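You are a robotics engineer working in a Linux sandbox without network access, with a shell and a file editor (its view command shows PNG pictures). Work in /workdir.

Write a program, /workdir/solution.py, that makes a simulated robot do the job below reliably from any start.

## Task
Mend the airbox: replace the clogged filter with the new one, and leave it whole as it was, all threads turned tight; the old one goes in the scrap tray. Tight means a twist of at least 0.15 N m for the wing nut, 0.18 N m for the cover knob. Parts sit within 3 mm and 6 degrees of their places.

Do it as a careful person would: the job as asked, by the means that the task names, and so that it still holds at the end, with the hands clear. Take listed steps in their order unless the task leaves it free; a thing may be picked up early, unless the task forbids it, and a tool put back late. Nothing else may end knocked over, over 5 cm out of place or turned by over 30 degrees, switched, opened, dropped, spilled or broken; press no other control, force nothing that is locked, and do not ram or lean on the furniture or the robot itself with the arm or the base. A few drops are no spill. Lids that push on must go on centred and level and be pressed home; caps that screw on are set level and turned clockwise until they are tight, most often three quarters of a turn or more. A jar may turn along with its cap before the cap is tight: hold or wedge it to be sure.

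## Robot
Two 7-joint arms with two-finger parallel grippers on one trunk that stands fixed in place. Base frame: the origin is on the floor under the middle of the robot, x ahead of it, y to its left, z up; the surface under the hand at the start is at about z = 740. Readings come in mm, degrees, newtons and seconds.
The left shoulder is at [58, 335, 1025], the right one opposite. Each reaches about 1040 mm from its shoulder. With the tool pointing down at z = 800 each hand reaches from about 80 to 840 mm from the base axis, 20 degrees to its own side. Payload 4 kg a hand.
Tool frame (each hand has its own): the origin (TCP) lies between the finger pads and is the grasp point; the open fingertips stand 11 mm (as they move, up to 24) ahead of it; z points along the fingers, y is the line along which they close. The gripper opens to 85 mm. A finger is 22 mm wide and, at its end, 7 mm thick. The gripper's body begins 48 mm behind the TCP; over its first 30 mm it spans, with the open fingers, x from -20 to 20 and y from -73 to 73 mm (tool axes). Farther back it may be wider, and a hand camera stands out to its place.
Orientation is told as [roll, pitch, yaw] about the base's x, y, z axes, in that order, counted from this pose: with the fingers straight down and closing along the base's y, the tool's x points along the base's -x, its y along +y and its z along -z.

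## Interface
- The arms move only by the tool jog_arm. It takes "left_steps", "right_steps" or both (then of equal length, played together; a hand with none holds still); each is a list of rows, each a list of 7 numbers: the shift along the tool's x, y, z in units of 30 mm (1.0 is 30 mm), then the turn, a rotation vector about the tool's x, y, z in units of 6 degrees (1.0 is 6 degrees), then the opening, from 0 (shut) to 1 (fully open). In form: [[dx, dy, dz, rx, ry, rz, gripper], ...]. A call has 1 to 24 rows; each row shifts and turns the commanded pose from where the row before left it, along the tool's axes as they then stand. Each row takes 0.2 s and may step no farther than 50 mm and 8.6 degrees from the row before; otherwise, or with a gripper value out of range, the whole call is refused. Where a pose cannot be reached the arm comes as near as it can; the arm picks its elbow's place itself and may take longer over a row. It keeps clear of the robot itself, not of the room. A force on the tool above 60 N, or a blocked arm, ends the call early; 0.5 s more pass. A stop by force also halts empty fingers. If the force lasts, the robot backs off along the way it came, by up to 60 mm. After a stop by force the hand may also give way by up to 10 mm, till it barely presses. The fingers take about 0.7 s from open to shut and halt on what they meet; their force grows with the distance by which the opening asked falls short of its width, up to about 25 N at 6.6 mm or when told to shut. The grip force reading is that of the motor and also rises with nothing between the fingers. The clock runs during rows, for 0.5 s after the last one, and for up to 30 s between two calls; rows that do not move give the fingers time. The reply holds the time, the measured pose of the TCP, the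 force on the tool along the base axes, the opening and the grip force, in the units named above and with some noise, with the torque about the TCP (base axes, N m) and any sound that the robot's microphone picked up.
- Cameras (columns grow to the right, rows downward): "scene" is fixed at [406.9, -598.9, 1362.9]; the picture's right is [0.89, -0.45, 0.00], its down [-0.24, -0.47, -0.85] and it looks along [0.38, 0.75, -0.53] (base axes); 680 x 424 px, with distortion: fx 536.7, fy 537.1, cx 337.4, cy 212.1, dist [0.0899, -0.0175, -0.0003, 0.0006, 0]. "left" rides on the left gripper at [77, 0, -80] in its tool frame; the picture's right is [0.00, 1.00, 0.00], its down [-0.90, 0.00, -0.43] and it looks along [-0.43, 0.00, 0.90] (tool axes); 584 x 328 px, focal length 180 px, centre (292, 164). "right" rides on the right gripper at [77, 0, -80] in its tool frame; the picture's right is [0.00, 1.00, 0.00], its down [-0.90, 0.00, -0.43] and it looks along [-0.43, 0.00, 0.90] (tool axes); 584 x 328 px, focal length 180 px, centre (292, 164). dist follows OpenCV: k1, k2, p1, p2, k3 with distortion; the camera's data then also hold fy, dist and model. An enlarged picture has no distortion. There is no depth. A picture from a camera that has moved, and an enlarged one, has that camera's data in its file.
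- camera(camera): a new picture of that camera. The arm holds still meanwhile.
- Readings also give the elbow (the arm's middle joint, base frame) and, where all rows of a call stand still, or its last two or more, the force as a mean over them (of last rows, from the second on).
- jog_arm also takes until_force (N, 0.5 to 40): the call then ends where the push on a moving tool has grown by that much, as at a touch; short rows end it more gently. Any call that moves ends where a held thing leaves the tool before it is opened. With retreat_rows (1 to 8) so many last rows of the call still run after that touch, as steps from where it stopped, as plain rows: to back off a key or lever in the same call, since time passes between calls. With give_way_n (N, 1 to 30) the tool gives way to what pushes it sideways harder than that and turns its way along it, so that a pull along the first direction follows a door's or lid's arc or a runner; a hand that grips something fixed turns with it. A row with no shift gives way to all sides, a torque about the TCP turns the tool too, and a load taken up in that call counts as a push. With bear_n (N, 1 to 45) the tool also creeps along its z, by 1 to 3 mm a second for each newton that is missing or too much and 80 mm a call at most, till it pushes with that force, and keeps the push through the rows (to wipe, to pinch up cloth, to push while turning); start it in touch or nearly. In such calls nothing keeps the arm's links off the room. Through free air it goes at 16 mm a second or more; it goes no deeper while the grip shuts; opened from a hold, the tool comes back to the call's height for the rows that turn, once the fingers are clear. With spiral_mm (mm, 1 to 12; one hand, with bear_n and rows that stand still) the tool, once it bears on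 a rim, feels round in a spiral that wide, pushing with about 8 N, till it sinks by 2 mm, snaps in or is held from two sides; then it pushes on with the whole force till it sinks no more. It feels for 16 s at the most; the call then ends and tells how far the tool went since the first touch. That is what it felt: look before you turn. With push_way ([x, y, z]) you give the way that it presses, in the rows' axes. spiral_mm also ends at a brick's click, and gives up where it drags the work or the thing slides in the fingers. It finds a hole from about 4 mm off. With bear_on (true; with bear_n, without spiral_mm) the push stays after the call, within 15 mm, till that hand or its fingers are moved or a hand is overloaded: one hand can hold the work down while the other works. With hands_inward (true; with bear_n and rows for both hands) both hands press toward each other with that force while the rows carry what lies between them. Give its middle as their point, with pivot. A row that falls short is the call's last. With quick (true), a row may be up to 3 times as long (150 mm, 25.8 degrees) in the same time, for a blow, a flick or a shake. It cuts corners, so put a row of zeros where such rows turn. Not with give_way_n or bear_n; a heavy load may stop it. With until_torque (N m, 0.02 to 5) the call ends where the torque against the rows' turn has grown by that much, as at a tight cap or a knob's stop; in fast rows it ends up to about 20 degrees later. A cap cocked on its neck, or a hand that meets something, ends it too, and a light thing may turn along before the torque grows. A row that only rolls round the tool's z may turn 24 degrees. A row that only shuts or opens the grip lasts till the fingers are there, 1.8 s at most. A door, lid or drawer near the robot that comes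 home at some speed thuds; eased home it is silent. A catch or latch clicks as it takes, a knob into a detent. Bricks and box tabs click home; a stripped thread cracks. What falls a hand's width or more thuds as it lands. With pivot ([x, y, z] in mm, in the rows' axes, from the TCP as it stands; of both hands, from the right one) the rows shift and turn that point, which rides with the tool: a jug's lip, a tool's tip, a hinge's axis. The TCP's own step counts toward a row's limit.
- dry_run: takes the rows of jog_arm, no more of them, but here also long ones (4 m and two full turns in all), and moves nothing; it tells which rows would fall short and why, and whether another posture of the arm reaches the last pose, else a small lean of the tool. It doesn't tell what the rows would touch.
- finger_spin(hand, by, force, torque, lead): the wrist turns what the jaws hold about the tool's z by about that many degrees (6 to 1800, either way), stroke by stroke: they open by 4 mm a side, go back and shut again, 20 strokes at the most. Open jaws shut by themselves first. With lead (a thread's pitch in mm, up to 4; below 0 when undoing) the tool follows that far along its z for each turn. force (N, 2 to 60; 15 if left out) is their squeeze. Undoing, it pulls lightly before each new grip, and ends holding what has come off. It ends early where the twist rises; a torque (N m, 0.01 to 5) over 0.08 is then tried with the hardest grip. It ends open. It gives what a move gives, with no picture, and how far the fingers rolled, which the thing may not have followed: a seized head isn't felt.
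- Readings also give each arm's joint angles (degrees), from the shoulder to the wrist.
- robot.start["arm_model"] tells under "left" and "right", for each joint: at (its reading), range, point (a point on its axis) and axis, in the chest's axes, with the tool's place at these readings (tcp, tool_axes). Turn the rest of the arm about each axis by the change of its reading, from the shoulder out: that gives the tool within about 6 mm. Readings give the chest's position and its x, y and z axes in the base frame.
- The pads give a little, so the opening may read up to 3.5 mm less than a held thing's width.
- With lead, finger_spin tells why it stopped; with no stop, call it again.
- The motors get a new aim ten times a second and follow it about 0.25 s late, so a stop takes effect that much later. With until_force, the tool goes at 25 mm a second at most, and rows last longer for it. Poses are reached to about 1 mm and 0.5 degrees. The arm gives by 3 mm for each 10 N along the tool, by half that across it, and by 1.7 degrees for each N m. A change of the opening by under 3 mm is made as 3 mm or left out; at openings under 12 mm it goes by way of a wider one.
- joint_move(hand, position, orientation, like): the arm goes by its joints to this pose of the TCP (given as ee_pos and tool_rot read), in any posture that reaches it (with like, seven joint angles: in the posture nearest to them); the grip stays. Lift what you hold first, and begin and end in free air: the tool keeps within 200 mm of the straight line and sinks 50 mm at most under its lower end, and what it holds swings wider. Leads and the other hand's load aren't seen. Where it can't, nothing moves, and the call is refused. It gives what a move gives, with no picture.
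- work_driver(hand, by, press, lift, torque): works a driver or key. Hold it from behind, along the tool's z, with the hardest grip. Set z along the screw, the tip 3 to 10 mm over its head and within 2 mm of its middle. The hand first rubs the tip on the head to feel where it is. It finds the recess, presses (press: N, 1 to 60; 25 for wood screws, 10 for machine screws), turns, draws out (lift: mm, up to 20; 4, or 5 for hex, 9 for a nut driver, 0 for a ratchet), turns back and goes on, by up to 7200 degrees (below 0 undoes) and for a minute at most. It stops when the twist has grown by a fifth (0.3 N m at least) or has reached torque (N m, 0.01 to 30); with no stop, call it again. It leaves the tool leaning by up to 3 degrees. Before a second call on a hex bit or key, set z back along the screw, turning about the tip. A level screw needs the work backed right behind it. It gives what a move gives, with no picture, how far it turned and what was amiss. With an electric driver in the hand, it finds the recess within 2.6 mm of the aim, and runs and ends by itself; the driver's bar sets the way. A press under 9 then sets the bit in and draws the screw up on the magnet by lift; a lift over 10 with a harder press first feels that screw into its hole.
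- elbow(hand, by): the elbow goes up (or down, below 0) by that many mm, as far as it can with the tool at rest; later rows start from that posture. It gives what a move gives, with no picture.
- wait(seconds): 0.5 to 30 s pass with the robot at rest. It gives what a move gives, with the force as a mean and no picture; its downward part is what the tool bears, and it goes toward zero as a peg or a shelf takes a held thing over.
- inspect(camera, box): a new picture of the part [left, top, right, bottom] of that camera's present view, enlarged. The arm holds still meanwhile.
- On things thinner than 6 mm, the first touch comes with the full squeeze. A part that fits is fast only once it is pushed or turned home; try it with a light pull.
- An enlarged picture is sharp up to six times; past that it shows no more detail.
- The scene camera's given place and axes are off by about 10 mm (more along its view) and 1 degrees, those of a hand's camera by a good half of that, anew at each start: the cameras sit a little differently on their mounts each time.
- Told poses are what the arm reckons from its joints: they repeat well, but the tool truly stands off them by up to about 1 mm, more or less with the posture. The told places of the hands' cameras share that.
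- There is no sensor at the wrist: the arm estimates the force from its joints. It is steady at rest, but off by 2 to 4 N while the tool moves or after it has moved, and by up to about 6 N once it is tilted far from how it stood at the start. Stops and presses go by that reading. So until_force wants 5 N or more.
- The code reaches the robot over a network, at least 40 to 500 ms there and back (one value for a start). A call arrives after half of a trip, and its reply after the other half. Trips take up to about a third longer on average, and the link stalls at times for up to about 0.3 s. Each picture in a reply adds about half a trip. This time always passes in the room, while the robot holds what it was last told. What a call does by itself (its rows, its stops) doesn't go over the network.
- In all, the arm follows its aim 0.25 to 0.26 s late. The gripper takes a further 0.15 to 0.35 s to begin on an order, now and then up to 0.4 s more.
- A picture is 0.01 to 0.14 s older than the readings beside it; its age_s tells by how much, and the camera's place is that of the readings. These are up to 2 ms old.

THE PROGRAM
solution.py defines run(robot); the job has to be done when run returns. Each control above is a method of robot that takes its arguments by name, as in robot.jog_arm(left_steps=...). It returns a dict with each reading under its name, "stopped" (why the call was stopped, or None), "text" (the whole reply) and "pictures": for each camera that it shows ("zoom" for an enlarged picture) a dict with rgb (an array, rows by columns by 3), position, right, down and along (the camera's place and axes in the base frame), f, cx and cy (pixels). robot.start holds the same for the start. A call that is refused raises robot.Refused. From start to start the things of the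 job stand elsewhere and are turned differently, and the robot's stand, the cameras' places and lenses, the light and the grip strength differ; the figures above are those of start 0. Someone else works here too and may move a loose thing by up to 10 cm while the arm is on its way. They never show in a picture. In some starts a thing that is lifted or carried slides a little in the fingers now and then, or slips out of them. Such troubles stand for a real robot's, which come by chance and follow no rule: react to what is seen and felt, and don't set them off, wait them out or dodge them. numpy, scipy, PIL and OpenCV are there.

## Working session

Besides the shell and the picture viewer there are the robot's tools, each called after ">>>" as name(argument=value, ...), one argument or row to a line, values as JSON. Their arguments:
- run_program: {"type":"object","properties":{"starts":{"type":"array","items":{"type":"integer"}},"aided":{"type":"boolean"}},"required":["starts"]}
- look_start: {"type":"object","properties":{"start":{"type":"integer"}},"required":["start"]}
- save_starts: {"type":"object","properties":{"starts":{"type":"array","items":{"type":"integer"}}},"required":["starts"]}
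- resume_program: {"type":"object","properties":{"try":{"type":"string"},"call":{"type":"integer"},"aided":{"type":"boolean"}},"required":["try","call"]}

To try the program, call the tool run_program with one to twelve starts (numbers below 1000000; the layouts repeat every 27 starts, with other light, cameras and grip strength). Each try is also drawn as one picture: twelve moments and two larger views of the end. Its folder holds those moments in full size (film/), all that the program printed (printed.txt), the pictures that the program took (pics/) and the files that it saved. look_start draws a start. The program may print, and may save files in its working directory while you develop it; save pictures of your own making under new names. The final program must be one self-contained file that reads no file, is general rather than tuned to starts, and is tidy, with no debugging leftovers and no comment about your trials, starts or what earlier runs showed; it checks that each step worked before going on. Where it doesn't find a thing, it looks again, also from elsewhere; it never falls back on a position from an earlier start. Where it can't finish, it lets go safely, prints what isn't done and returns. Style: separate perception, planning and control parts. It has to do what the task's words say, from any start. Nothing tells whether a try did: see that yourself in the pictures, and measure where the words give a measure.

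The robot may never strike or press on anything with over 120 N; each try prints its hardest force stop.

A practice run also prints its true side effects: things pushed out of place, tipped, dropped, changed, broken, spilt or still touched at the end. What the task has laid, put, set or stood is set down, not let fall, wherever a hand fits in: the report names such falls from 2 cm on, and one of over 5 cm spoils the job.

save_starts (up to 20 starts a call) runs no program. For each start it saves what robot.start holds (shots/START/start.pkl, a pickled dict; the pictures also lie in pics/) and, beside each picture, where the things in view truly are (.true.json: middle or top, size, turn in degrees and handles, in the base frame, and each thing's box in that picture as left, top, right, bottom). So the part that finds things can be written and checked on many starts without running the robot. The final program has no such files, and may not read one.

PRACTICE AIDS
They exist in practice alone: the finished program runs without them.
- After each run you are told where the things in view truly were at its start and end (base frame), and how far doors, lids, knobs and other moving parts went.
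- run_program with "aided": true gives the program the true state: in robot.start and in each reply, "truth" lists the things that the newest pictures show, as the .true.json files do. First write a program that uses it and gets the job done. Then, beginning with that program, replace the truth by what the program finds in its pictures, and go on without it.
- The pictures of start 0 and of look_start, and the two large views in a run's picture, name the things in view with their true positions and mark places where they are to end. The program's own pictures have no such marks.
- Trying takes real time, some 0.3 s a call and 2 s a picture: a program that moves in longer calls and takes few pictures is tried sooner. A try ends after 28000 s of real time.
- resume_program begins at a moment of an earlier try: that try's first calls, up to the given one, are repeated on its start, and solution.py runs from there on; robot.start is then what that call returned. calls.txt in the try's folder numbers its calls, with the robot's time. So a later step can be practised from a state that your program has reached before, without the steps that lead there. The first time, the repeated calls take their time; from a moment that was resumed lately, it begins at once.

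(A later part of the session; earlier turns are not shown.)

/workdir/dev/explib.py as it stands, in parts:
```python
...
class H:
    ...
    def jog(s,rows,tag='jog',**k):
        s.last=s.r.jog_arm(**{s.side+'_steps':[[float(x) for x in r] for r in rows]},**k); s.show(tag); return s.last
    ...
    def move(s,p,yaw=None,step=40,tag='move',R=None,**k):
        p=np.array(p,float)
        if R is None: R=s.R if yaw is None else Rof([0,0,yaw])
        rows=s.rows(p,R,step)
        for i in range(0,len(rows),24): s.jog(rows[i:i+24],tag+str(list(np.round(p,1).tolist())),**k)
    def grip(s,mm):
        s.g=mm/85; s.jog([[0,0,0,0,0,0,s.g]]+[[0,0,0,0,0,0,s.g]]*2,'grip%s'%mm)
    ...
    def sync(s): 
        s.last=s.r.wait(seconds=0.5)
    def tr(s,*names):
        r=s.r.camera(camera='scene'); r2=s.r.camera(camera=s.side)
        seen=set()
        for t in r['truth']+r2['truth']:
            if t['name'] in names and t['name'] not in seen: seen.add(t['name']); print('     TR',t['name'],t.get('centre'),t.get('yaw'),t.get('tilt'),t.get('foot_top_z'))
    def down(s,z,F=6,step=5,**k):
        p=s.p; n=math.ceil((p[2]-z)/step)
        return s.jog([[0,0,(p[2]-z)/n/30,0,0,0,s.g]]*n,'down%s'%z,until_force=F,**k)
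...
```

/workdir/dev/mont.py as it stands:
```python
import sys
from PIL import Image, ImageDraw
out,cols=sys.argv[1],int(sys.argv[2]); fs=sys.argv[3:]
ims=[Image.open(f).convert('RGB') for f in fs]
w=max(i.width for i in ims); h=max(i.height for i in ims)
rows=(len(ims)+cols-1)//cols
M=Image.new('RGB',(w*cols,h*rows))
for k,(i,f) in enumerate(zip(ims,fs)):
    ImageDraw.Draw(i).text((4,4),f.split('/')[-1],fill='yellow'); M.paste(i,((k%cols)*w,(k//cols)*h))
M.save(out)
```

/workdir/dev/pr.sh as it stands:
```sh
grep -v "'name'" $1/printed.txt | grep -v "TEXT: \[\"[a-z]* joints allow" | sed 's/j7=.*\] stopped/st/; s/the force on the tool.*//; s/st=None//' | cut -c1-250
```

>>> resume_program(
  try="runs/010_start0",
  call=212,
  aided=true,
)

```text
start 0: the program ran to its end; ended at 845 s after 71 calls; force stops 0; side effects: ac wing is still touched; picture: runs/011_start0/film.png
truly, at the start (base frame, mm): new filter middle [681.0, -111.0, 765.0], turned -61.0 degrees; airbox cover middle [600.0, 50.0, 819.0], turned -90.0 degrees; cover knob middle [600.0, 50.0, 878.0], turned -90.0 degrees; scrap tray top [710.0, 248.0, 744.0], turned -75.0 degrees; scrap tray middle [710.0, 248.0, 755.0], turned -75.0 degrees
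truly, at the end (base frame, mm): new filter middle [600.0, 50.0, 795.0], turned -92.0 degrees; sealing plate middle [600.0, 50.0, 825.0], turned -112.0 degrees; airbox cover middle [451.0, 50.0, 789.0], turned -90.0 degrees; wing nut middle [600.0, 50.0, 841.0], turned -53.0 degrees; clogged filter middle [711.0, 248.0, 769.0], turned -76.0 degrees; scrap tray top [710.0, 248.0, 744.0], turned -75.0 degrees; scrap tray middle [710.0, 248.0, 755.0], turned -75.0 degrees; leaflet middle [936.0, 4.0, 873.0], turned -95.0 degrees
 50.1, 857.3] rot=[-0.3, -0.1, 16.9] F=[3.1, 1.7, 2.4] M=[0.04, 0.1, -0.02] w=15.7 gf=25.3 j7=[40.0, 51.3, 27.8, 65.5, -23.3, 68.0, 150.4] stopped=None
     TEXT: ["left joints allow a turn about the tool's z of: [60.0, -350.0]"]
     TR wing nut [600.0, 50.0, 841.0] -5.0 0 [832.0, 850.0]
step t=832.7 p=[600.4, 50.0, 857.3] rot=[-0.3, -0.2, 10.8] F=[1.8, 1.1, 2.6] M=[0.02, -0.18, -0.04] w=15.7 gf=25.2 j7=[40.0, 51.2, 27.6, 65.7, -23.1, 67.8, 156.4] stopped=None
     TEXT: ["left joints allow a turn about the tool's z of: [60.0, -350.0]"]
step t=834.1 p=[600.5, 50.0, 857.3] rot=[-0.5, -0.2, 4.7] F=[3.2, -0.4, 2.7] M=[0.08, -0.21, 0.01] w=15.7 gf=24.6 j7=[39.0, 51.0, 25.7, 65.7, -21.8, 67.4, 161.7] stopped=None
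     TEXT: ["left joints allow a turn about the tool's z of: [50.0, -360.0]"]
step t=835.6 p=[600.6, 49.9, 857.3] rot=[-0.3, 0.0, -1.5] F=[3.4, -0.5, 2.2] M=[-0.1, 0.02, 0.06] w=15.7 gf=25.0 j7=[38.2, 51.0, 24.0, 65.2, -20.3, 67.6, 166.9] stopped=None
     TEXT: ["left joints allow a turn about the tool's z of: [50.0, -360.0]"]
     TR wing nut [600.0, 50.0, 841.0] -23.0 0 [832.0, 850.0]
step t=837.6 p=[600.5, 49.8, 857.2] rot=[-0.3, -0.1, -7.1] F=[2.1, -0.4, 1.4] M=[-0.11, -0.16, 0.1] w=15.7 gf=24.7 j7=[36.4, 50.4, 19.9, 65.2, -16.8, 66.8, 170.4] stopped=None
     TEXT: ["left joints allow a turn about the tool's z of: [40.0, -360.0]"]
step t=839.1 p=[600.3, 50.0, 856.9] rot=[-0.2, -0.3, -13.4] F=[3.7, 0.6, 1.4] M=[-0.25, 0.07, -0.02] w=15.7 gf=24.3 j7=[34.1, 50.0, 14.6, 65.2, -12.4, 66.0, 173.9] stopped=None
     TEXT: ["left joints allow a turn about the tool's z of: [30.0, -360.0]"]
step t=840.5 p=[600.4, 50.0, 856.9] rot=[-0.4, -0.2, -19.5] F=[4.1, 0.4, 1.6] M=[-0.3, -0.12, 0.07] w=15.7 gf=24.9 j7=[29.8, 49.7, 5.9, 64.8, -5.3, 65.5, 175.6] stopped=None
     TEXT: ["left joints allow a turn about the tool's z of: [30.0, -360.0]"]
     TR wing nut [600.0, 50.0, 841.0] -41.0 0 [832.0, 850.0]
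step t=842.5 p=[600.3, 49.9, 856.8] rot=[-0.2, -0.4, -25.2] F=[2.4, -0.9, 2.6] M=[0.0, -0.27, 0.11] w=15.7 gf=25.0 j7=[24.7, 49.9, -5.4, 64.8, 4.4, 65.1, 175.2] stopped=None
     TEXT: ["left joints allow a turn about the tool's z of: [20.0, -360.0]"]
step t=844.0 p=[600.3, 49.8, 856.8] rot=[-0.3, -0.3, -31.2] F=[4.6, -1.0, 2.7] M=[0.05, 0.13, -0.02] w=15.7 gf=24.6 j7=[19.3, 51.2, -17.1, 64.2, 14.1, 66.2, 175.3] stopped=None
     TEXT: ["left joints allow a turn about the tool's z of: [20.0, -360.0]"]
     TR wing nut [600.0, 50.0, 841.0] -53.0 0 [832.0, 850.0]
```

```bash
cd /workdir; bash dev/pr.sh $(ls -d runs/* | tail -1)
```

```text
turn90 t=767.5 p=[599.0, 49.8, 858.2] rot=[0.4, 0.5, 106.4] F=[-0.7, 0.8, -0.9] M=[-0.09, -0.09, -0.02] w=56.0 gf=0.1 
jog t=768.4 p=[599.1, 49.9, 855.0] rot=[0.4, 0.5, 106.4] F=[0.2, -0.1, 0.0] M=[-0.15, 0.08, 0.01] w=56.0 gf=0.0 
     TR wing nut [600.0, 50.0, 843.0] 38.0 0 [834.0, 852.0]
grip0 t=770.8 p=[599.7, 50.2, 857.4] rot=[0.1, 0.6, 106.3] F=[1.6, -0.9, 0.5] M=[-0.02, 0.02, -0.05] w=36.4 gf=25.0 
turn180 t=775.9 p=[599.5, 50.7, 857.8] rot=[-0.2, -0.3, -61.3] F=[1.5, -0.2, 2.3] M=[-0.12, -0.23, -0.06] w=15.7 gf=25.0 
     TEXT: ['left hand out of reach, approached as far as the arm can: row 15 (row 15: joint 7 at its end (1 is at the shoulder); short by 0.0 mm and 12.0 degrees)', "left joints allow a turn about the tool's z of: [0.0, -350.0]"]
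     TR wing nut [600.0, 50.0, 842.0] -83.0 0 [833.0, 851.0]
grip50 t=778.7 p=[599.5, 50.7, 857.8] rot=[-0.1, -0.3, -61.3] F=[-0.5, 0.4, -2.1] M=[-0.1, -0.13, -0.07] w=50.1 gf=0.1 
turn-180 t=781.8 p=[599.8, 50.4, 855.1] rot=[0.2, 0.3, 119.0] F=[-0.1, -1.1, -1.6] M=[0.17, -0.07, 0.02] w=50.1 gf=0.1 
grip0 t=783.6 p=[599.4, 50.3, 857.2] rot=[0.1, 0.4, 118.8] F=[-1.5, 1.5, 2.4] M=[-0.05, -0.19, 0.17] w=15.7 gf=24.9 
turn150 t=786.9 p=[599.9, 49.8, 857.0] rot=[-0.3, -0.4, -31.2] F=[0.6, -0.2, 3.2] M=[0.11, -0.13, 0.01] w=15.7 gf=24.8 
     TR wing nut [600.0, 50.0, 842.0] 127.0 0 [833.0, 851.0]
grip50 t=789.5 p=[598.9, 50.3, 854.9] rot=[-0.3, 0.1, -31.2] F=[0.6, 0.1, 0.7] M=[0.2, 0.33, -0.17] w=50.1 gf=0.1 
turn-180 t=792.8 p=[599.0, 50.4, 854.4] rot=[0.5, 0.1, 148.8] F=[0.1, 0.2, -1.6] M=[-0.03, 0.14, -0.06] w=50.1 gf=0.0 
grip0 t=794.7 p=[599.0, 50.5, 856.6] rot=[0.4, 0.2, 148.7] F=[-0.6, 0.9, 2.2] M=[0.01, -0.12, -0.05] w=15.7 gf=24.1 
step t=796.1 p=[599.0, 50.6, 856.6] rot=[0.3, 0.3, 142.7] F=[-1.2, 0.7, 2.6] M=[0.01, -0.07, -0.15] w=15.7 gf=24.6 
     TR wing nut [600.0, 50.0, 842.0] 121.0 0 [833.0, 851.0]
step t=798.1 p=[599.1, 50.6, 856.6] rot=[0.3, 0.3, 136.8] F=[-0.6, 1.5, 1.8] M=[-0.15, 0.2, 0.1] w=15.7 gf=24.8 
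step t=799.6 p=[599.2, 50.6, 856.6] rot=[0.1, 0.1, 130.7] F=[-1.5, 0.6, 1.1] M=[-0.07, -0.06, 0.18] w=15.7 gf=24.8 
step t=801.0 p=[599.1, 50.6, 856.6] rot=[0.0, 0.3, 125.1] F=[-1.5, 1.8, 2.8] M=[-0.25, -0.15, -0.01] w=15.7 gf=25.1 
     TR wing nut [600.0, 50.0, 842.0] 103.0 0 [833.0, 851.0]
step t=803.0 p=[599.2, 50.7, 856.7] rot=[0.1, 0.3, 118.8] F=[-1.7, 2.0, 2.4] M=[-0.1, -0.31, -0.02] w=15.7 gf=24.9 
step t=804.5 p=[599.3, 50.7, 856.7] rot=[0.0, 0.2, 113.0] F=[-0.8, 2.5, 2.1] M=[-0.19, 0.03, -0.13] w=15.7 gf=24.7 
step t=806.0 p=[599.4, 50.7, 856.8] rot=[0.0, 0.2, 107.0] F=[-3.1, 2.4, 2.9] M=[-0.25, -0.45, 0.02] w=15.7 gf=24.9 
     TR wing nut [600.0, 50.0, 842.0] 85.0 0 [833.0, 851.0]
step t=808.0 p=[599.4, 50.9, 856.7] rot=[0.0, 0.5, 100.9] F=[-0.5, 1.4, 2.6] M=[-0.06, -0.06, 0.0] w=15.7 gf=25.3 
step t=809.5 p=[599.5, 50.8, 856.7] rot=[0.0, 0.3, 94.8] F=[0.0, 2.5, 3.3] M=[-0.15, 0.04, 0.02] w=15.7 gf=24.6 
step t=810.9 p=[599.8, 50.6, 857.0] rot=[0.1, 0.2, 89.0] F=[1.3, 1.0, 3.4] M=[0.04, 0.12, -0.01] w=15.7 gf=24.9 
     TR wing nut [600.0, 50.0, 842.0] 67.0 0 [833.0, 851.0]
step t=812.9 p=[599.9, 50.6, 857.0] rot=[-0.1, 0.2, 83.0] F=[-0.2, 0.4, 3.6] M=[-0.05, -0.38, -0.03] w=15.7 gf=24.9 
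step t=814.4 p=[599.8, 50.6, 857.0] rot=[-0.3, 0.2, 77.0] F=[2.1, 1.4, 3.0] M=[-0.12, -0.05, 0.07] w=15.7 gf=25.1 
step t=815.9 p=[600.0, 50.6, 857.0] rot=[-0.3, 0.4, 70.8] F=[1.3, 1.4, 3.3] M=[-0.19, -0.22, 0.0] w=15.7 gf=24.1 
     TR wing nut [600.0, 50.0, 842.0] 49.0 0 [833.0, 851.0]
step t=817.9 p=[600.1, 50.6, 856.9] rot=[-0.3, 0.3, 64.6] F=[1.5, 0.3, 0.9] M=[-0.04, -0.25, 0.03] w=15.7 gf=24.8 
step t=819.3 p=[600.1, 50.5, 856.9] rot=[-0.3, 0.2, 59.0] F=[1.7, 1.0, 3.2] M=[-0.14, -0.14, 0.12] w=15.7 gf=24.8 
step t=820.8 p=[600.2, 50.4, 856.9] rot=[-0.2, 0.2, 52.7] F=[0.4, 2.1, 2.5] M=[-0.2, -0.31, -0.05] w=15.7 gf=24.7 
     TR wing nut [600.0, 50.0, 842.0] 31.0 0 [833.0, 851.0]
step t=822.8 p=[600.2, 50.4, 856.9] rot=[-0.3, 0.2, 46.9] F=[2.6, 2.0, 2.6] M=[-0.13, 0.02, 0.07] w=15.7 gf=24.7 
step t=824.3 p=[600.3, 50.4, 857.0] rot=[-0.4, 0.1, 40.7] F=[1.1, 1.0, 2.3] M=[0.09, -0.27, 0.09] w=15.7 gf=24.6 
step t=825.7 p=[600.4, 50.3, 857.2] rot=[-0.3, 0.1, 34.7] F=[2.7, 2.2, 1.1] M=[-0.15, -0.07, 0.06] w=15.7 gf=24.9 
     TR wing nut [600.0, 50.0, 842.0] 13.0 0 [833.0, 851.0]
step t=827.8 p=[600.4, 50.2, 857.3] rot=[-0.4, 0.0, 28.8] F=[1.8, 2.2, 2.6] M=[-0.21, -0.07, -0.15] w=15.7 gf=24.6 
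step t=829.2 p=[600.5, 50.1, 857.3] rot=[-0.2, -0.1, 22.9] F=[1.4, 2.3, 2.3] M=[-0.23, -0.07, 0.04] w=15.7 gf=24.6 
step t=830.7 p=[600.5, 50.1, 857.3] rot=[-0.3, -0.1, 16.9] F=[3.1, 1.7, 2.4] M=[0.04, 0.1, -0.02] w=15.7 gf=25.3 
     TR wing nut [600.0, 50.0, 841.0] -5.0 0 [832.0, 850.0]
step t=832.7 p=[600.4, 50.0, 857.3] rot=[-0.3, -0.2, 10.8] F=[1.8, 1.1, 2.6] M=[0.02, -0.18, -0.04] w=15.7 gf=25.2 
step t=834.1 p=[600.5, 50.0, 857.3] rot=[-0.5, -0.2, 4.7] F=[3.2, -0.4, 2.7] M=[0.08, -0.21, 0.01] w=15.7 gf=24.6 
step t=835.6 p=[600.6, 49.9, 857.3] rot=[-0.3, 0.0, -1.5] F=[3.4, -0.5, 2.2] M=[-0.1, 0.02, 0.06] w=15.7 gf=25.0 
     TR wing nut [600.0, 50.0, 841.0] -23.0 0 [832.0, 850.0]
step t=837.6 p=[600.5, 49.8, 857.2] rot=[-0.3, -0.1, -7.1] F=[2.1, -0.4, 1.4] M=[-0.11, -0.16, 0.1] w=15.7 gf=24.7 
step t=839.1 p=[600.3, 50.0, 856.9] rot=[-0.2, -0.3, -13.4] F=[3.7, 0.6, 1.4] M=[-0.25, 0.07, -0.02] w=15.7 gf=24.3 
step t=840.5 p=[600.4, 50.0, 856.9] rot=[-0.4, -0.2, -19.5] F=[4.1, 0.4, 1.6] M=[-0.3, -0.12, 0.07] w=15.7 gf=24.9 
     TR wing nut [600.0, 50.0, 841.0] -41.0 0 [832.0, 850.0]
step t=842.5 p=[600.3, 49.9, 856.8] rot=[-0.2, -0.4, -25.2] F=[2.4, -0.9, 2.6] M=[0.0, -0.27, 0.11] w=15.7 gf=25.0 
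step t=844.0 p=[600.3, 49.8, 856.8] rot=[-0.3, -0.3, -31.2] F=[4.6, -1.0, 2.7] M=[0.05, 0.13, -0.02] w=15.7 gf=24.6 
     TR wing nut [600.0, 50.0, 841.0] -53.0 0 [832.0, 850.0]
```

```bash
cd /workdir; grep "sealing" runs/011_start0/printed.txt; tail -80 runs/011_start0/calls.txt | head -20; python3 dev/mont.py /tmp/a.png 2 runs/011_start0/pics/*zoom.png $(ls runs/011_start0/pics/*left.png | tail -1)
```

```text
      {'name': 'sealing plate', 'centre': [600.0, 50.0, 829.0], 'size': [42.0, 42.0, 10.0], 'yaw': -97.0, 'tilt': 0, 'foot_top_z': [824.0, 834.0]}
204 665.9 s jog_arm
205 666.0 s camera
206 666.3 s camera
207 734.4 s finger_spin
208 734.6 s camera
209 734.8 s camera
210 735.1 s camera
211 735.4 s inspect
212 764.9 s finger_spin
213 767.5 s jog_arm
214 768.4 s jog_arm
215 768.5 s camera
216 768.8 s camera
217 770.8 s jog_arm
218 771.0 s camera
219 771.2 s inspect
220 775.9 s jog_arm
221 776.0 s camera
222 776.3 s camera
223 778.7 s jog_arm
```

View /tmp/a.png

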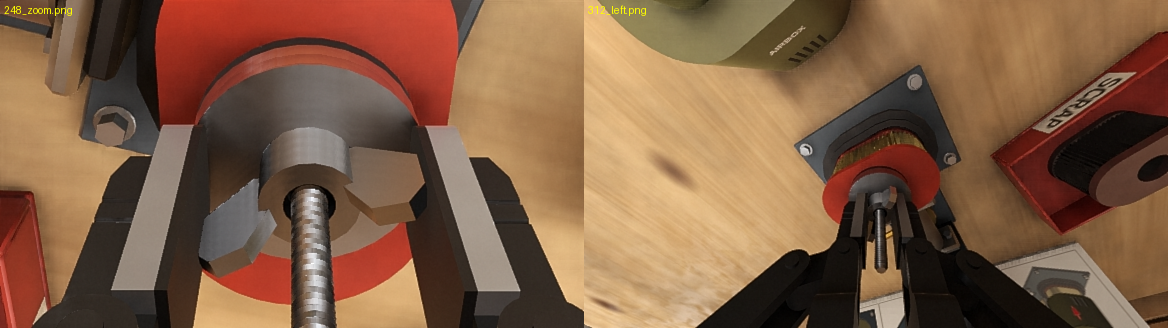

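```bash
cd /workdir; grep "'name'" runs/011_start0/printed.txt | cut -c1-200; grep -n "'new filter'" runs/010_start0/printed.txt | cut -c1-200;  grep -n "'sealing" runs/010_start0/printed.txt | cut -c1-200
```

```text
      {'name': 'new filter', 'centre': [600.0, 50.0, 799.0], 'size': [88.0, 54.0, 50.0], 'yaw': -75.0, 'tilt': 0, 'foot_top_z': [774.0, 824.0]}
      {'name': 'sealing plate', 'centre': [600.0, 50.0, 829.0], 'size': [42.0, 42.0, 10.0], 'yaw': -97.0, 'tilt': 0, 'foot_top_z': [824.0, 834.0]}
      {'name': 'airbox cover', 'centre': [451.0, 50.0, 789.0], 'size': [112.0, 78.0, 98.0], 'yaw': -90.0, 'tilt': 0, 'foot_top_z': [740.0, 838.0]}
      {'name': 'wing nut', 'centre': [600.0, 50.0, 843.0], 'size': [38.0, 17.0, 18.0], 'yaw': 38.0, 'tilt': 0, 'foot_top_z': [834.0, 852.0]}
      {'name': 'cover knob', 'centre': [500.0, 200.0, 750.0], 'size': [36.0, 33.0, 20.0], 'yaw': 30.0, 'tilt': 0, 'foot_top_z': [740.0, 760.0]}
      {'name': 'clogged filter', 'centre': [711.0, 248.0, 769.0], 'size': [88.0, 54.0, 50.0], 'yaw': -76.0, 'tilt': 0, 'foot_top_z': [744.0, 794.0]}
      {'name': 'scrap tray', 'top': [710.0, 248.0, 744.0], 'size': [150.0, 120.0], 'yaw': -75.0}
      {'name': 'scrap tray', 'centre': [710.0, 248.0, 755.0], 'size': [160.0, 130.0, 30.0], 'yaw': -75.0, 'tilt': 0, 'foot_top_z': [740.0, 770.0]}
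      {'name': 'leaflet', 'centre': [936.0, 4.0, 873.0], 'size': [420.0, 193.0, 265.0], 'yaw': -95.0, 'tilt': 0, 'foot_top_z': [740.0, 1005.0]}
7:      {'name': 'new filter', 'centre': [681.0, -111.0, 765.0], 'size': [88.0, 54.0, 50.0], 'yaw': -61.0, 'tilt': 0, 'foot_top_z': [740.0, 790.0]}
26:      {'name': 'new filter', 'centre': [681.0, -112.0, 920.0], 'size': [88.0, 54.0, 50.0], 'yaw': -61.0, 'tilt': 0, 'foot_top_z': [895.0, 946.0]}
37:      {'name': 'new filter', 'centre': [601.0, 50.0, 919.0], 'size': [88.0, 54.0, 50.0], 'yaw': -90.0, 'tilt': 0, 'foot_top_z': [894.0, 944.0]}
50:      {'name': 'new filter', 'centre': [601.0, 50.0, 795.0], 'size': [88.0, 54.0, 50.0], 'yaw': -90.0, 'tilt': 0, 'foot_top_z': [770.0, 820.0]}
104:      {'name': 'new filter', 'centre': [601.0, 50.0, 795.0], 'size': [88.0, 54.0, 50.0], 'yaw': -90.0, 'tilt': 0, 'foot_top_z': [770.0, 820.0]}
116:      {'name': 'new filter', 'centre': [601.0, 50.0, 795.0], 'size': [88.0, 54.0, 50.0], 'yaw': -90.0, 'tilt': 0, 'foot_top_z': [770.0, 820.0]}
127:      {'name': 'new filter', 'centre': [601.0, 50.0, 795.0], 'size': [88.0, 54.0, 50.0], 'yaw': -90.0, 'tilt': 0, 'foot_top_z': [770.0, 820.0]}
8:      {'name': 'sealing plate', 'centre': [421.0, 300.0, 745.0], 'size': [42.0, 42.0, 10.0], 'yaw': -90.0, 'tilt': 0, 'foot_top_z': [740.0, 750.0]}
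27:      {'name': 'sealing plate', 'centre': [421.0, 300.0, 745.0], 'size': [42.0, 42.0, 10.0], 'yaw': -90.0, 'tilt': 0, 'foot_top_z': [740.0, 750.0]}
38:      {'name': 'sealing plate', 'centre': [421.0, 300.0, 745.0], 'size': [42.0, 42.0, 10.0], 'yaw': -90.0, 'tilt': 0, 'foot_top_z': [740.0, 750.0]}
51:      {'name': 'sealing plate', 'centre': [421.0, 300.0, 745.0], 'size': [42.0, 42.0, 10.0], 'yaw': -90.0, 'tilt': 0, 'foot_top_z': [740.0, 750.0]}
105:      {'name': 'sealing plate', 'centre': [600.0, 50.0, 825.0], 'size': [42.0, 42.0, 10.0], 'yaw': -88.0, 'tilt': 0, 'foot_top_z': [820.0, 830.0]}
117:      {'name': 'sealing plate', 'centre': [600.0, 50.0, 825.0], 'size': [42.0, 42.0, 10.0], 'yaw': -88.0, 'tilt': 0, 'foot_top_z': [820.0, 830.0]}
128:      {'name': 'sealing plate', 'centre': [600.0, 50.0, 825.0], 'size': [42.0, 42.0, 10.0], 'yaw': -88.0, 'tilt': 0, 'foot_top_z': [820.0, 830.0]}
```

```bash
cd /workdir/dev; cat > e8.py <<'E'
def run(robot):
    h=H(robot,'left',60/85)
    def turn(deg,**k):
        n=math.ceil(abs(deg)/k.pop('per',20))
        h.jog([[0,0,0,0,0,deg/n/6,h.g]]*n,'turn%s'%deg,**k)
    h.move([600,50,910],-180); h.move([600,50,910],-220); h.move([600,50,910],90)
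    h.move([600,50,857.5],90,step=10)
    h.grip(0)
    h.tr('wing nut')
    for i in range(5):
        turn(-16,per=4); h.tr('wing nut')
    for i in range(50):
        h.jog([[0,0,0,0,0,2/6,h.g]]*2+[[0,0,0,0,0,0,h.g]]*3,'step')
        r=robot.wait(seconds=0.5); print('      wait',r['left_moment'])
        h.tr('wing nut')
E
cat explib.py e8.py > ../solution.py
```

```text
(no output)
```

>>> resume_program(
  try="runs/006_start0",
  call=69,
  aided=true,
)

```text
start 0: the program ran to its end; ended at 454 s after 222 calls; force stops 0; side effects: ac wing is still touched; picture: runs/012_start0/film.png
truly, at the start (base frame, mm): new filter middle [681.0, -111.0, 765.0], turned -61.0 degrees; airbox cover middle [600.0, 50.0, 819.0], turned -90.0 degrees; cover knob middle [600.0, 50.0, 878.0], turned -90.0 degrees; scrap tray top [710.0, 248.0, 744.0], turned -75.0 degrees; scrap tray middle [710.0, 248.0, 755.0], turned -75.0 degrees
truly, at the end (base frame, mm): new filter middle [681.0, -111.0, 765.0], turned -61.0 degrees; sealing plate middle [600.0, 50.0, 825.0], turned -90.0 degrees; airbox cover middle [451.0, 50.0, 789.0], turned -90.0 degrees; wing nut middle [600.0, 50.0, 839.0], turned -90.0 degrees; cover knob middle [500.0, 200.0, 750.0], turned 30.0 degrees; clogged filter middle [600.0, 50.0, 795.0], turned -90.0 degrees; scrap tray top [710.0, 248.0, 744.0], turned -75.0 degrees; scrap tray middle [710.0, 248.0, 755.0], turned -75.0 degrees; leaflet middle [936.0, 4.0, 873.0], turned -95.0 degrees
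 [600.0, 50.0, 839.0] -90.0 0 [830.0, 848.0]
step t=432.1 p=[612.7, 48.7, 858.6] rot=[-0.1, -1.7, -5.3] F=[22.0, -5.6, -2.1] M=[-0.24, -0.86, 0.18] w=14.3 gf=24.9 j7=[10.3, 56.3, -40.2, 62.5, 35.5, 70.7, 137.6] stopped=None
     TEXT: ["left joints allow a turn about the tool's z of: [40.0, -360.0]"]
      wait [-0.22, -0.86, 0.16]
     TR wing nut [600.0, 50.0, 839.0] -90.0 0 [830.0, 848.0]
step t=435.5 p=[613.2, 47.5, 858.7] rot=[-0.1, -1.8, -9.2] F=[24.7, -7.1, -0.7] M=[-0.29, -0.72, 0.31] w=14.0 gf=25.4 j7=[10.0, 56.5, -41.0, 62.6, 36.1, 70.7, 141.1] stopped=None
     TEXT: ["left joints allow a turn about the tool's z of: [40.0, -360.0]"]
      wait [-0.28, -0.72, 0.31]
     TR wing nut [600.0, 50.0, 839.0] -90.0 0 [830.0, 848.0]
step t=438.9 p=[613.7, 47.1, 858.8] rot=[-0.3, -2.1, -12.8] F=[27.6, -8.3, -2.9] M=[-0.2, -0.4, 0.35] w=13.7 gf=24.7 j7=[9.6, 56.6, -41.8, 62.9, 36.8, 70.5, 144.4] stopped=None
     TEXT: ["left joints allow a turn about the tool's z of: [40.0, -360.0]"]
      wait [-0.21, -0.39, 0.34]
     TR wing nut [600.0, 50.0, 839.0] -90.0 0 [830.0, 848.0]
step t=442.2 p=[614.7, 44.9, 859.7] rot=[-0.2, -2.4, -17.8] F=[27.8, -9.3, -2.3] M=[-0.66, -0.71, -0.03] w=10.1 gf=24.7 j7=[9.3, 56.8, -42.8, 62.8, 37.7, 70.6, 148.8] stopped=None
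     TEXT: ["left joints allow a turn about the tool's z of: [30.0, -360.0]"]
      wait [-0.66, -0.69, -0.04]
     TR wing nut [600.0, 50.0, 839.0] -90.0 0 [830.0, 848.0]
step t=445.7 p=[614.8, 44.1, 859.7] rot=[-0.5, -2.7, -21.8] F=[28.0, -9.9, -2.5] M=[-0.68, -0.59, -0.09] w=8.7 gf=25.4 j7=[8.8, 57.0, -43.8, 63.0, 38.2, 70.3, 152.6] stopped=None
     TEXT: ["left joints allow a turn about the tool's z of: [30.0, -360.0]"]
      wait [-0.69, -0.59, -0.09]
     TR wing nut [600.0, 50.0, 839.0] -90.0 0 [830.0, 848.0]
step t=449.2 p=[615.0, 42.7, 860.2] rot=[-0.1, -2.7, -25.9] F=[28.6, -10.9, -1.1] M=[-0.45, -0.64, -0.08] w=7.6 gf=25.1 j7=[8.8, 57.3, -44.5, 62.8, 39.0, 70.8, 156.1] stopped=None
     TEXT: ["left joints allow a turn about the tool's z of: [20.0, -360.0]"]
      wait [-0.45, -0.62, -0.09]
     TR wing nut [600.0, 50.0, 839.0] -90.0 0 [830.0, 848.0]
step t=452.5 p=[614.1, 39.5, 861.1] rot=[-0.2, -3.1, -29.8] F=[25.9, -12.8, -5.4] M=[-0.63, -0.39, -0.06] w=0.0 gf=14.7 j7=[8.6, 57.3, -45.3, 63.1, 39.6, 70.5, 159.4] stopped=None
     TEXT: ["left joints allow a turn about the tool's z of: [20.0, -360.0]"]
      wait [-0.64, -0.39, -0.05]
     TR wing nut [600.0, 50.0, 839.0] -90.0 0 [830.0, 848.0]
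```

```bash
cd /workdir; bash dev/pr.sh $(ls -d runs/* | tail -1) | awk '/TR wing/{print l, "| nut", $7, $8, $9,$10; l=""; next} {l=l" "$0}' | sed 's/p=\[[^]]*\]//; s/ F=\[[^]]*\]//;s/  */ /g' | cut -c1-260
```

```text
 move[600.0, 50.0, 910.0] t=267.5 rot=[0.1, 0.1, 179.6] M=[0.01, 0.03, 0.1] w=60.8 gf=0.1 move[600.0, 50.0, 910.0] t=269.2 p=[599.9, 50.1, 909.9] rot=[-0.2, -0.2, 140.4] F=[0.0, 1.8, 0.2] M=[-0.29, -0.02, 0.04] w=60.8 gf=0.2 move[600.0, 50.0, 910.0] t=271.3 p=
 turn-16 t=277.2 rot=[0.2, 0.0, 106.0] M=[-0.12, -0.04, -0.03] w=16.0 gf=24.8 | nut -90.0 0 [830.0, 848.0]
 turn-16 t=279.2 rot=[0.0, -0.1, 121.8] M=[-0.11, -0.14, -0.13] w=15.7 gf=25.0 | nut -84.0 0 [830.0, 848.0]
 turn-16 t=281.2 rot=[0.0, -0.1, 138.1] M=[-0.35, 0.07, -0.03] w=15.7 gf=24.6 | nut -67.0 0 [830.0, 848.0]
 turn-16 t=283.2 rot=[0.0, -0.1, 154.3] M=[-0.1, 0.06, 0.0] w=15.7 gf=24.8 | nut -51.0 0 [830.0, 848.0]
 turn-16 t=285.2 rot=[0.0, -0.1, 169.9] M=[-0.11, 0.13, -0.01] w=15.7 gf=24.9 | nut -35.0 0 [830.0, 848.0]
 step t=287.4 rot=[0.0, -0.1, 166.3] M=[-0.25, 0.25, 0.1] w=15.7 gf=24.9 wait [-0.24, 0.23, 0.08] | nut -39.0 0 [830.0, 848.0]
 step t=290.7 rot=[-0.1, -0.1, 162.1] M=[-0.19, 0.05, -0.06] w=15.7 gf=24.5 wait [-0.21, 0.05, -0.07] | nut -43.0 0 [830.0, 848.0]
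 step t=294.1 rot=[-0.2, 0.0, 158.4] M=[-0.15, 0.14, -0.01] w=15.7 gf=25.0 wait [-0.16, 0.14, -0.04] | nut -46.0 0 [830.0, 848.0]
 step t=297.5 rot=[-0.1, 0.0, 154.4] M=[-0.05, -0.01, -0.06] w=15.7 gf=24.3 wait [-0.05, -0.01, -0.07] | nut -50.0 0 [830.0, 848.0]
 step t=300.8 rot=[-0.1, 0.0, 150.3] M=[-0.17, -0.07, -0.01] w=15.7 gf=24.7 wait [-0.17, -0.05, -0.02] | nut -54.0 0 [830.0, 848.0]
 step t=304.2 rot=[-0.1, -0.5, 146.2] M=[-0.13, 0.1, -0.16] w=15.7 gf=24.2 wait [-0.14, 0.09, -0.17] | nut -58.0 0 [830.0, 848.0]
 step t=307.6 rot=[-0.1, -0.4, 142.4] M=[-0.29, 0.15, 0.07] w=15.7 gf=24.8 wait [-0.28, 0.15, 0.06] | nut -62.0 0 [830.0, 848.0]
 step t=311.0 rot=[0.2, -0.4, 138.2] M=[-0.35, 0.06, -0.05] w=15.7 gf=25.0 wait [-0.35, 0.06, -0.05] | nut -65.0 0 [830.0, 848.0]
 step t=314.3 rot=[0.2, -0.4, 134.3] M=[0.03, -0.25, 0.01] w=15.7 gf=24.7 wait [0.03, -0.25, 0.0] | nut -69.0 0 [830.0, 848.0]
 step t=317.7 rot=[0.2, -0.4, 130.1] M=[-0.18, 0.15, 0.09] w=15.7 gf=24.8 wait [-0.18, 0.16, 0.08] | nut -73.0 0 [830.0, 848.0]
 step t=321.0 rot=[0.1, -0.4, 126.1] M=[-0.23, -0.04, 0.05] w=15.7 gf=24.0 wait [-0.24, -0.03, 0.04] | nut -76.0 0 [830.0, 848.0]
 step t=324.4 rot=[0.1, -0.4, 122.3] M=[-0.23, 0.02, 0.22] w=15.7 gf=24.6 wait [-0.23, 0.02, 0.2] | nut -79.0 0 [830.0, 848.0]
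 step t=327.8 rot=[0.2, -0.4, 118.6] M=[-0.24, 0.14, 0.2] w=15.7 gf=24.6 wait [-0.24, 0.17, 0.19] | nut -82.0 0 [830.0, 848.0]
 step t=331.1 rot=[0.2, -0.4, 114.4] M=[-0.49, 0.0, 0.23] w=15.7 gf=25.0 wait [-0.49, 0.0, 0.19] | nut -86.0 0 [830.0, 848.0]
 step t=334.5 rot=[-0.1, -0.1, 110.4] M=[-0.28, -0.18, 0.19] w=15.7 gf=25.0 wait [-0.3, -0.23, 0.15] | nut -89.0 0 [830.0, 848.0]
 step t=337.9 rot=[0.2, -0.2, 106.4] M=[-0.3, -0.16, 0.16] w=16.0 gf=24.8 wait [-0.29, -0.17, 0.18] | nut -90.0 0 [830.0, 848.0]
 step t=341.2 rot=[0.2, -0.2, 102.6] M=[-0.25, -0.29, 0.11] w=16.5 gf=25.1 wait [-0.25, -0.28, 0.07] | nut -90.0 0 [830.0, 848.0]
 step t=344.6 rot=[0.2, -0.2, 98.4] M=[-0.22, -0.16, 0.19] w=16.5 gf=24.5 wait [-0.21, -0.15, 0.18] | nut -90.0 0 [830.0, 848.0]
 step t=347.9 rot=[0.2, -0.1, 94.4] M=[-0.09, 0.17, 0.15] w=16.8 gf=24.9 wait [-0.1, 0.15, 0.14] | nut -90.0 0 [830.0, 848.0]
 step t=351.3 rot=[0.2, 0.0, 90.4] M=[-0.14, -0.04, 0.16] w=16.8 gf=24.7 wait [-0.13, -0.05, 0.15] | nut -90.0 0 [830.0, 848.0]
 step t=354.7 rot=[0.1, 0.0, 86.4] M=[-0.26, -0.09, 0.05] w=16.8 gf=25.0 wait [-0.28, -0.1, 0.05] | nut -90.0 0 [830.0, 848.0]
 step t=358.0 rot=[0.2, 0.1, 82.5] M=[-0.01, -0.07, 0.06] w=16.5 gf=25.1 wait [0.0, -0.07, 0.05] | nut -90.0 0 [830.0, 848.0]
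 step t=361.4 rot=[0.1, 0.0, 77.9] M=[-0.16, 0.01, -0.06] w=16.5 gf=24.7 wait [-0.17, 0.01, -0.06] | nut -90.0 0 [830.0, 848.0]
 step t=364.8 rot=[0.1, 0.1, 74.2] M=[-0.06, -0.15, -0.09] w=16.0 gf=24.8 wait [-0.04, -0.14, -0.1] | nut -90.0 0 [830.0, 848.0]
 step t=368.2 rot=[0.0, 0.1, 70.0] M=[-0.01, -0.21, -0.02] w=15.7 gf=24.8 wait [-0.01, -0.26, -0.06] | nut -90.0 0 [830.0, 848.0]
 step t=371.5 rot=[0.3, 0.2, 66.3] M=[0.06, 0.21, 0.07] w=15.7 gf=24.7 wait [0.07, 0.22, 0.05] | nut -90.0 0 [830.0, 848.0]
 step t=374.9 rot=[0.2, 0.3, 62.8] M=[0.12, -0.06, 0.32] w=16.0 gf=25.3 wait [0.1, -0.1, 0.29] | nut -90.0 0 [830.0, 848.0]
 step t=378.3 rot=[0.1, 0.2, 59.5] M=[-0.09, -0.02, 0.73] w=16.8 gf=24.3 wait [-0.09, -0.03, 0.71] | nut -90.0 0 [830.0, 848.0]
 step t=381.6 rot=[0.1, 0.3, 56.0] M=[-0.18, -0.1, 1.08] w=18.5 gf=24.6 wait [-0.2, -0.11, 1.07] | nut -90.0 0 [830.0, 848.0]
 step t=385.0 rot=[-0.1, 0.1, 52.3] M=[-0.23, -0.05, 1.24] w=20.7 gf=25.2 wait [-0.32, -0.06, 1.22] | nut -90.0 0 [830.0, 848.0]
 step t=388.4 rot=[0.3, -0.1, 48.7] M=[0.15, -0.04, 1.44] w=23.2 gf=24.5 wait [0.2, -0.03, 1.43] | nut -90.0 0 [830.0, 848.0]
 step t=391.8 rot=[0.1, 0.1, 44.7] M=[-0.32, -0.02, 1.52] w=26.0 gf=25.2 wait [-0.34, -0.02, 1.51] | nut -90.0 0 [830.0, 848.0]
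 step t=395.1 rot=[0.5, -0.4, 39.4] M=[-0.22, -0.34, 0.6] w=24.4 gf=25.1 wait [-0.22, -0.36, 0.62] | nut -90.0 0 [830.0, 848.0]
 step t=398.5 rot=[0.4, -0.6, 35.6] M=[0.04, -0.46, 0.6] w=24.9 gf=24.9 wait [0.02, -0.45, 0.6] | nut -90.0 0 [830.0, 848.0]
 step t=401.8 rot=[0.5, -0.6, 31.3] M=[0.2, -0.26, 0.43] w=25.2 gf=24.9 wait [0.19, -0.26, 0.43] | nut -90.0 0 [830.0, 848.0]
 step t=405.2 rot=[0.4, -0.6, 27.4] M=[0.02, -0.32, 0.45] w=25.5 gf=24.9 wait [0.03, -0.32, 0.44] | nut -90.0 0 [830.0, 848.0]
 step t=408.6 rot=[0.3, -0.8, 23.5] M=[0.06, -0.41, 0.45] w=25.5 gf=24.7 wait [0.06, -0.42, 0.42] | nut -90.0 0 [830.0, 848.0]
 step t=412.0 rot=[0.4, -0.9, 19.3] M=[-0.15, -0.41, 0.49] w=26.0 gf=25.1 wait [-0.15, -0.4, 0.5] | nut -90.0 0 [830.0, 848.0]
 step t=415.3 rot=[0.1, -1.0, 15.4] M=[-0.02, -0.43, 0.29] w=26.3 gf=24.7 wait [-0.01, -0.43, 0.28] | nut -90.0 0 [830.0, 848.0]
 step t=418.7 rot=[0.2, -1.0, 11.1] M=[0.02, -0.45, 0.19] w=26.9 gf=24.6 wait [0.01, -0.44, 0.17] | nut -90.0 0 [830.0, 848.0]
 step t=422.1 rot=[0.3, -1.1, 7.0] M=[-0.15, -0.43, 0.33] w=26.9 gf=24.8 wait [-0.12, -0.41, 0.31] | nut -90.0 0 [830.0, 848.0]
 step t=425.4 rot=[0.0, -1.3, 3.2] M=[-0.16, -0.51, 0.47] w=26.9 gf=24.6 wait [-0.16, -0.5, 0.44] | nut -90.0 0 [830.0, 848.0]
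 step t=428.8 rot=[-0.4, -1.3, -1.2] M=[-0.4, -0.53, 0.21] w=14.8 gf=24.7 wait [-0.38, -0.54, 0.21] | nut -90.0 0 [830.0, 848.0]
 step t=432.1 rot=[-0.1, -1.7, -5.3] M=[-0.24, -0.86, 0.18] w=14.3 gf=24.9 wait [-0.22, -0.86, 0.16] | nut -90.0 0 [830.0, 848.0]
 step t=435.5 rot=[-0.1, -1.8, -9.2] M=[-0.29, -0.72, 0.31] w=14.0 gf=25.4 wait [-0.28, -0.72, 0.31] | nut -90.0 0 [830.0, 848.0]
 step t=438.9 rot=[-0.3, -2.1, -12.8] M=[-0.2, -0.4, 0.35] w=13.7 gf=24.7 wait [-0.21, -0.39, 0.34] | nut -90.0 0 [830.0, 848.0]
 step t=442.2 rot=[-0.2, -2.4, -17.8] M=[-0.66, -0.71, -0.03] w=10.1 gf=24.7 wait [-0.66, -0.69, -0.04] | nut -90.0 0 [830.0, 848.0]
 step t=445.7 rot=[-0.5, -2.7, -21.8] M=[-0.68, -0.59, -0.09] w=8.7 gf=25.4 wait [-0.69, -0.59, -0.09] | nut -90.0 0 [830.0, 848.0]
 step t=449.2 rot=[-0.1, -2.7, -25.9] M=[-0.45, -0.64, -0.08] w=7.6 gf=25.1 wait [-0.45, -0.62, -0.09] | nut -90.0 0 [830.0, 848.0]
 step t=452.5 rot=[-0.2, -3.1, -29.8] M=[-0.63, -0.39, -0.06] w=0.0 gf=14.7 wait [-0.64, -0.39, -0.05] | nut -90.0 0 [830.0, 848.0]
```

```bash
cd /workdir/dev; grep -il "crack\|sound" ../runs/*/printed.txt; cat > e9.py <<'E'
def run(robot):
    h=H(robot,'left',1.0); r=H(robot,'right',1.0)
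    r.move([380,-420,1000],-90)
    h.sync()
    def shot(P,half):
        c=robot.camera(camera='left')['pictures']['left']
        d=np.array(P)-c['position']; z=d@c['along']
        u=c['cx']+c['f']*(d@c['right'])/z; v=c['cy']+c['f']*(d@c['down'])/z; hh=c['f']*half/z
        r2=robot.inspect(camera='left',box=[int(max(0,u-hh)),int(max(0,v-hh)),int(min(584,u+hh)),int(min(328,v+hh))])
        print(r2.keys())
    for yaw,z,dx in [(30,935,0),(90,935,0),(90,965,40),(150,935,0),(210,935,0),(270,935,0),(180,990,-60),(90,925,0)]:
        p=np.array([600+dx*math.sin(math.radians(yaw))*0+min(dx,0),50+max(dx,0),z])
        h.move(p,yaw); h.jog([[0,0,0,0,0,0,h.g]]*2,'still')
        shot([600,50,860],62)
        if yaw in (30,90,150,210) and z==935: 
            c=robot.inspect(camera='scene',box=[100,0,400,300])
    # trimming behaviour
    T=np.array([600,50,925.])
    for k in range(6):
        h.move(T,90,tag='trim')
    for w in (60,40,20,0):
        h.grip(w); robot.inspect(camera='left',box=[192,140,392,300])
    h.down(900,5,1.5)
    h.jog([[0,0,0,0,0,0,h.g]]*3,'still')
    h.move([600,50,925],90)
    h.grip(50)
    h.move([600,50,894],90,step=10)
    h.grip(0)
    def turn(deg,**k):
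        n=math.ceil(abs(deg)/k.pop('per',20))
        h.jog([[0,0,0,0,0,deg/n/6,h.g]]*n,'turn%s'%deg,**k)
    turn(-40,per=4); h.tr('cover knob')
    for i in range(22):
        h.jog([[0,0,0,0,0,2/6,h.g]]*2+[[0,0,0,0,0,0,h.g]]*3,'step')
        if i%2: h.tr('cover knob')
E
cat explib.py e9.py > ../solution.py
```

```text
(no output)
```

>>> run_program(
  starts=[0],
  aided=true,
)

```text
start 0: the program ran to its end; ended at 107 s after 105 calls; force stops 0; side effects: ac knob is still touched; picture: runs/013_start0/film.png
truly, at the start (base frame, mm): new filter middle [681.0, -111.0, 765.0], turned -61.0 degrees; airbox cover middle [600.0, 50.0, 819.0], turned -90.0 degrees; cover knob middle [600.0, 50.0, 878.0], turned -90.0 degrees; scrap tray top [710.0, 248.0, 744.0], turned -75.0 degrees; scrap tray middle [710.0, 248.0, 755.0], turned -75.0 degrees
truly, at the end (base frame, mm): new filter middle [681.0, -111.0, 765.0], turned -61.0 degrees; airbox cover middle [600.0, 50.0, 819.0], turned -90.0 degrees; cover knob middle [600.0, 50.0, 878.0], turned -119.0 degrees; scrap tray top [710.0, 248.0, 744.0], turned -75.0 degrees; scrap tray middle [710.0, 248.0, 755.0], turned -75.0 degrees; leaflet middle [936.0, 4.0, 873.0], turned -95.0 degrees
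9, -0.18, 0.33] w=32.8 gf=24.1 j7=[15.5, 50.9, -27.2, 60.6, 21.6, 73.1, 65.1] stopped=None
     TEXT: ["left joints allow a turn about the tool's z of: [120.0, -270.0]"]
     TR cover knob [600.0, 50.0, 878.0] -105.0 0 [868.0, 888.0]
step t=92.9 p=[599.9, 49.7, 893.8] rot=[0.1, 0.1, 70.7] F=[-0.3, 2.7, -0.6] M=[-0.22, 0.12, 0.38] w=32.8 gf=24.5 j7=[15.2, 51.0, -28.1, 60.6, 22.4, 73.3, 68.8] stopped=None
     TEXT: ["left joints allow a turn about the tool's z of: [120.0, -280.0]"]
step t=94.6 p=[599.8, 49.7, 893.9] rot=[0.1, 0.1, 67.1] F=[-0.7, 0.7, -0.5] M=[-0.35, -0.24, 0.42] w=32.8 gf=24.8 j7=[14.9, 51.2, -28.9, 60.6, 23.0, 73.4, 72.0] stopped=None
     TEXT: ["left joints allow a turn about the tool's z of: [120.0, -280.0]"]
     TR cover knob [600.0, 50.0, 878.0] -112.0 0 [868.0, 888.0]
step t=96.8 p=[599.7, 49.7, 893.9] rot=[0.1, 0.1, 63.0] F=[0.2, 0.9, -0.4] M=[0.1, 0.3, 0.56] w=33.3 gf=25.0 j7=[14.5, 51.3, -29.7, 60.5, 23.7, 73.7, 75.7] stopped=None
     TEXT: ["left joints allow a turn about the tool's z of: [110.0, -290.0]"]
step t=98.4 p=[599.7, 49.7, 894.0] rot=[0.1, 0.2, 59.3] F=[1.0, 0.5, -0.3] M=[0.1, 0.42, 0.57] w=33.3 gf=24.1 j7=[14.2, 51.5, -30.5, 60.6, 24.3, 73.8, 79.1] stopped=None
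     TEXT: ["left joints allow a turn about the tool's z of: [110.0, -290.0]"]
     TR cover knob [600.0, 50.0, 878.0] -118.0 0 [868.0, 888.0]
step t=100.6 p=[600.0, 50.1, 894.2] rot=[0.2, 0.1, 55.2] F=[-0.9, 0.2, 1.1] M=[0.27, -0.08, 0.54] w=33.9 gf=25.1 j7=[13.9, 51.7, -31.4, 60.4, 25.0, 74.1, 82.8] stopped=None
     TEXT: ["left joints allow a turn about the tool's z of: [100.0, -290.0]"]
step t=102.3 p=[600.1, 50.2, 894.3] rot=[0.1, 0.1, 51.1] F=[-1.2, 1.5, 0.0] M=[-0.16, -0.27, 0.5] w=35.3 gf=25.2 j7=[13.6, 51.9, -32.2, 60.4, 25.8, 74.2, 86.6] stopped=None
     TEXT: ["left joints allow a turn about the tool's z of: [100.0, -300.0]"]
     TR cover knob [600.0, 50.0, 878.0] -119.0 0 [868.0, 888.0]
step t=104.5 p=[600.1, 50.1, 894.4] rot=[0.0, 0.5, 46.8] F=[0.1, 2.9, -0.1] M=[-0.21, -0.18, 0.43] w=35.6 gf=24.7 j7=[13.0, 52.1, -33.3, 60.4, 26.3, 74.4, 90.7] stopped=None
     TEXT: ["left joints allow a turn about the tool's z of: [100.0, -300.0]"]
step t=106.2 p=[599.4, 49.5, 894.3] rot=[0.1, 0.5, 43.0] F=[-2.2, 1.6, 0.4] M=[-0.4, -0.04, 0.38] w=36.4 gf=24.9 j7=[12.8, 52.3, -34.1, 60.3, 26.9, 74.6, 94.0] stopped=None
     TEXT: ["left joints allow a turn about the tool's z of: [90.0, -310.0]"]
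     TR cover knob [600.0, 50.0, 878.0] -119.0 0 [868.0, 888.0]
```

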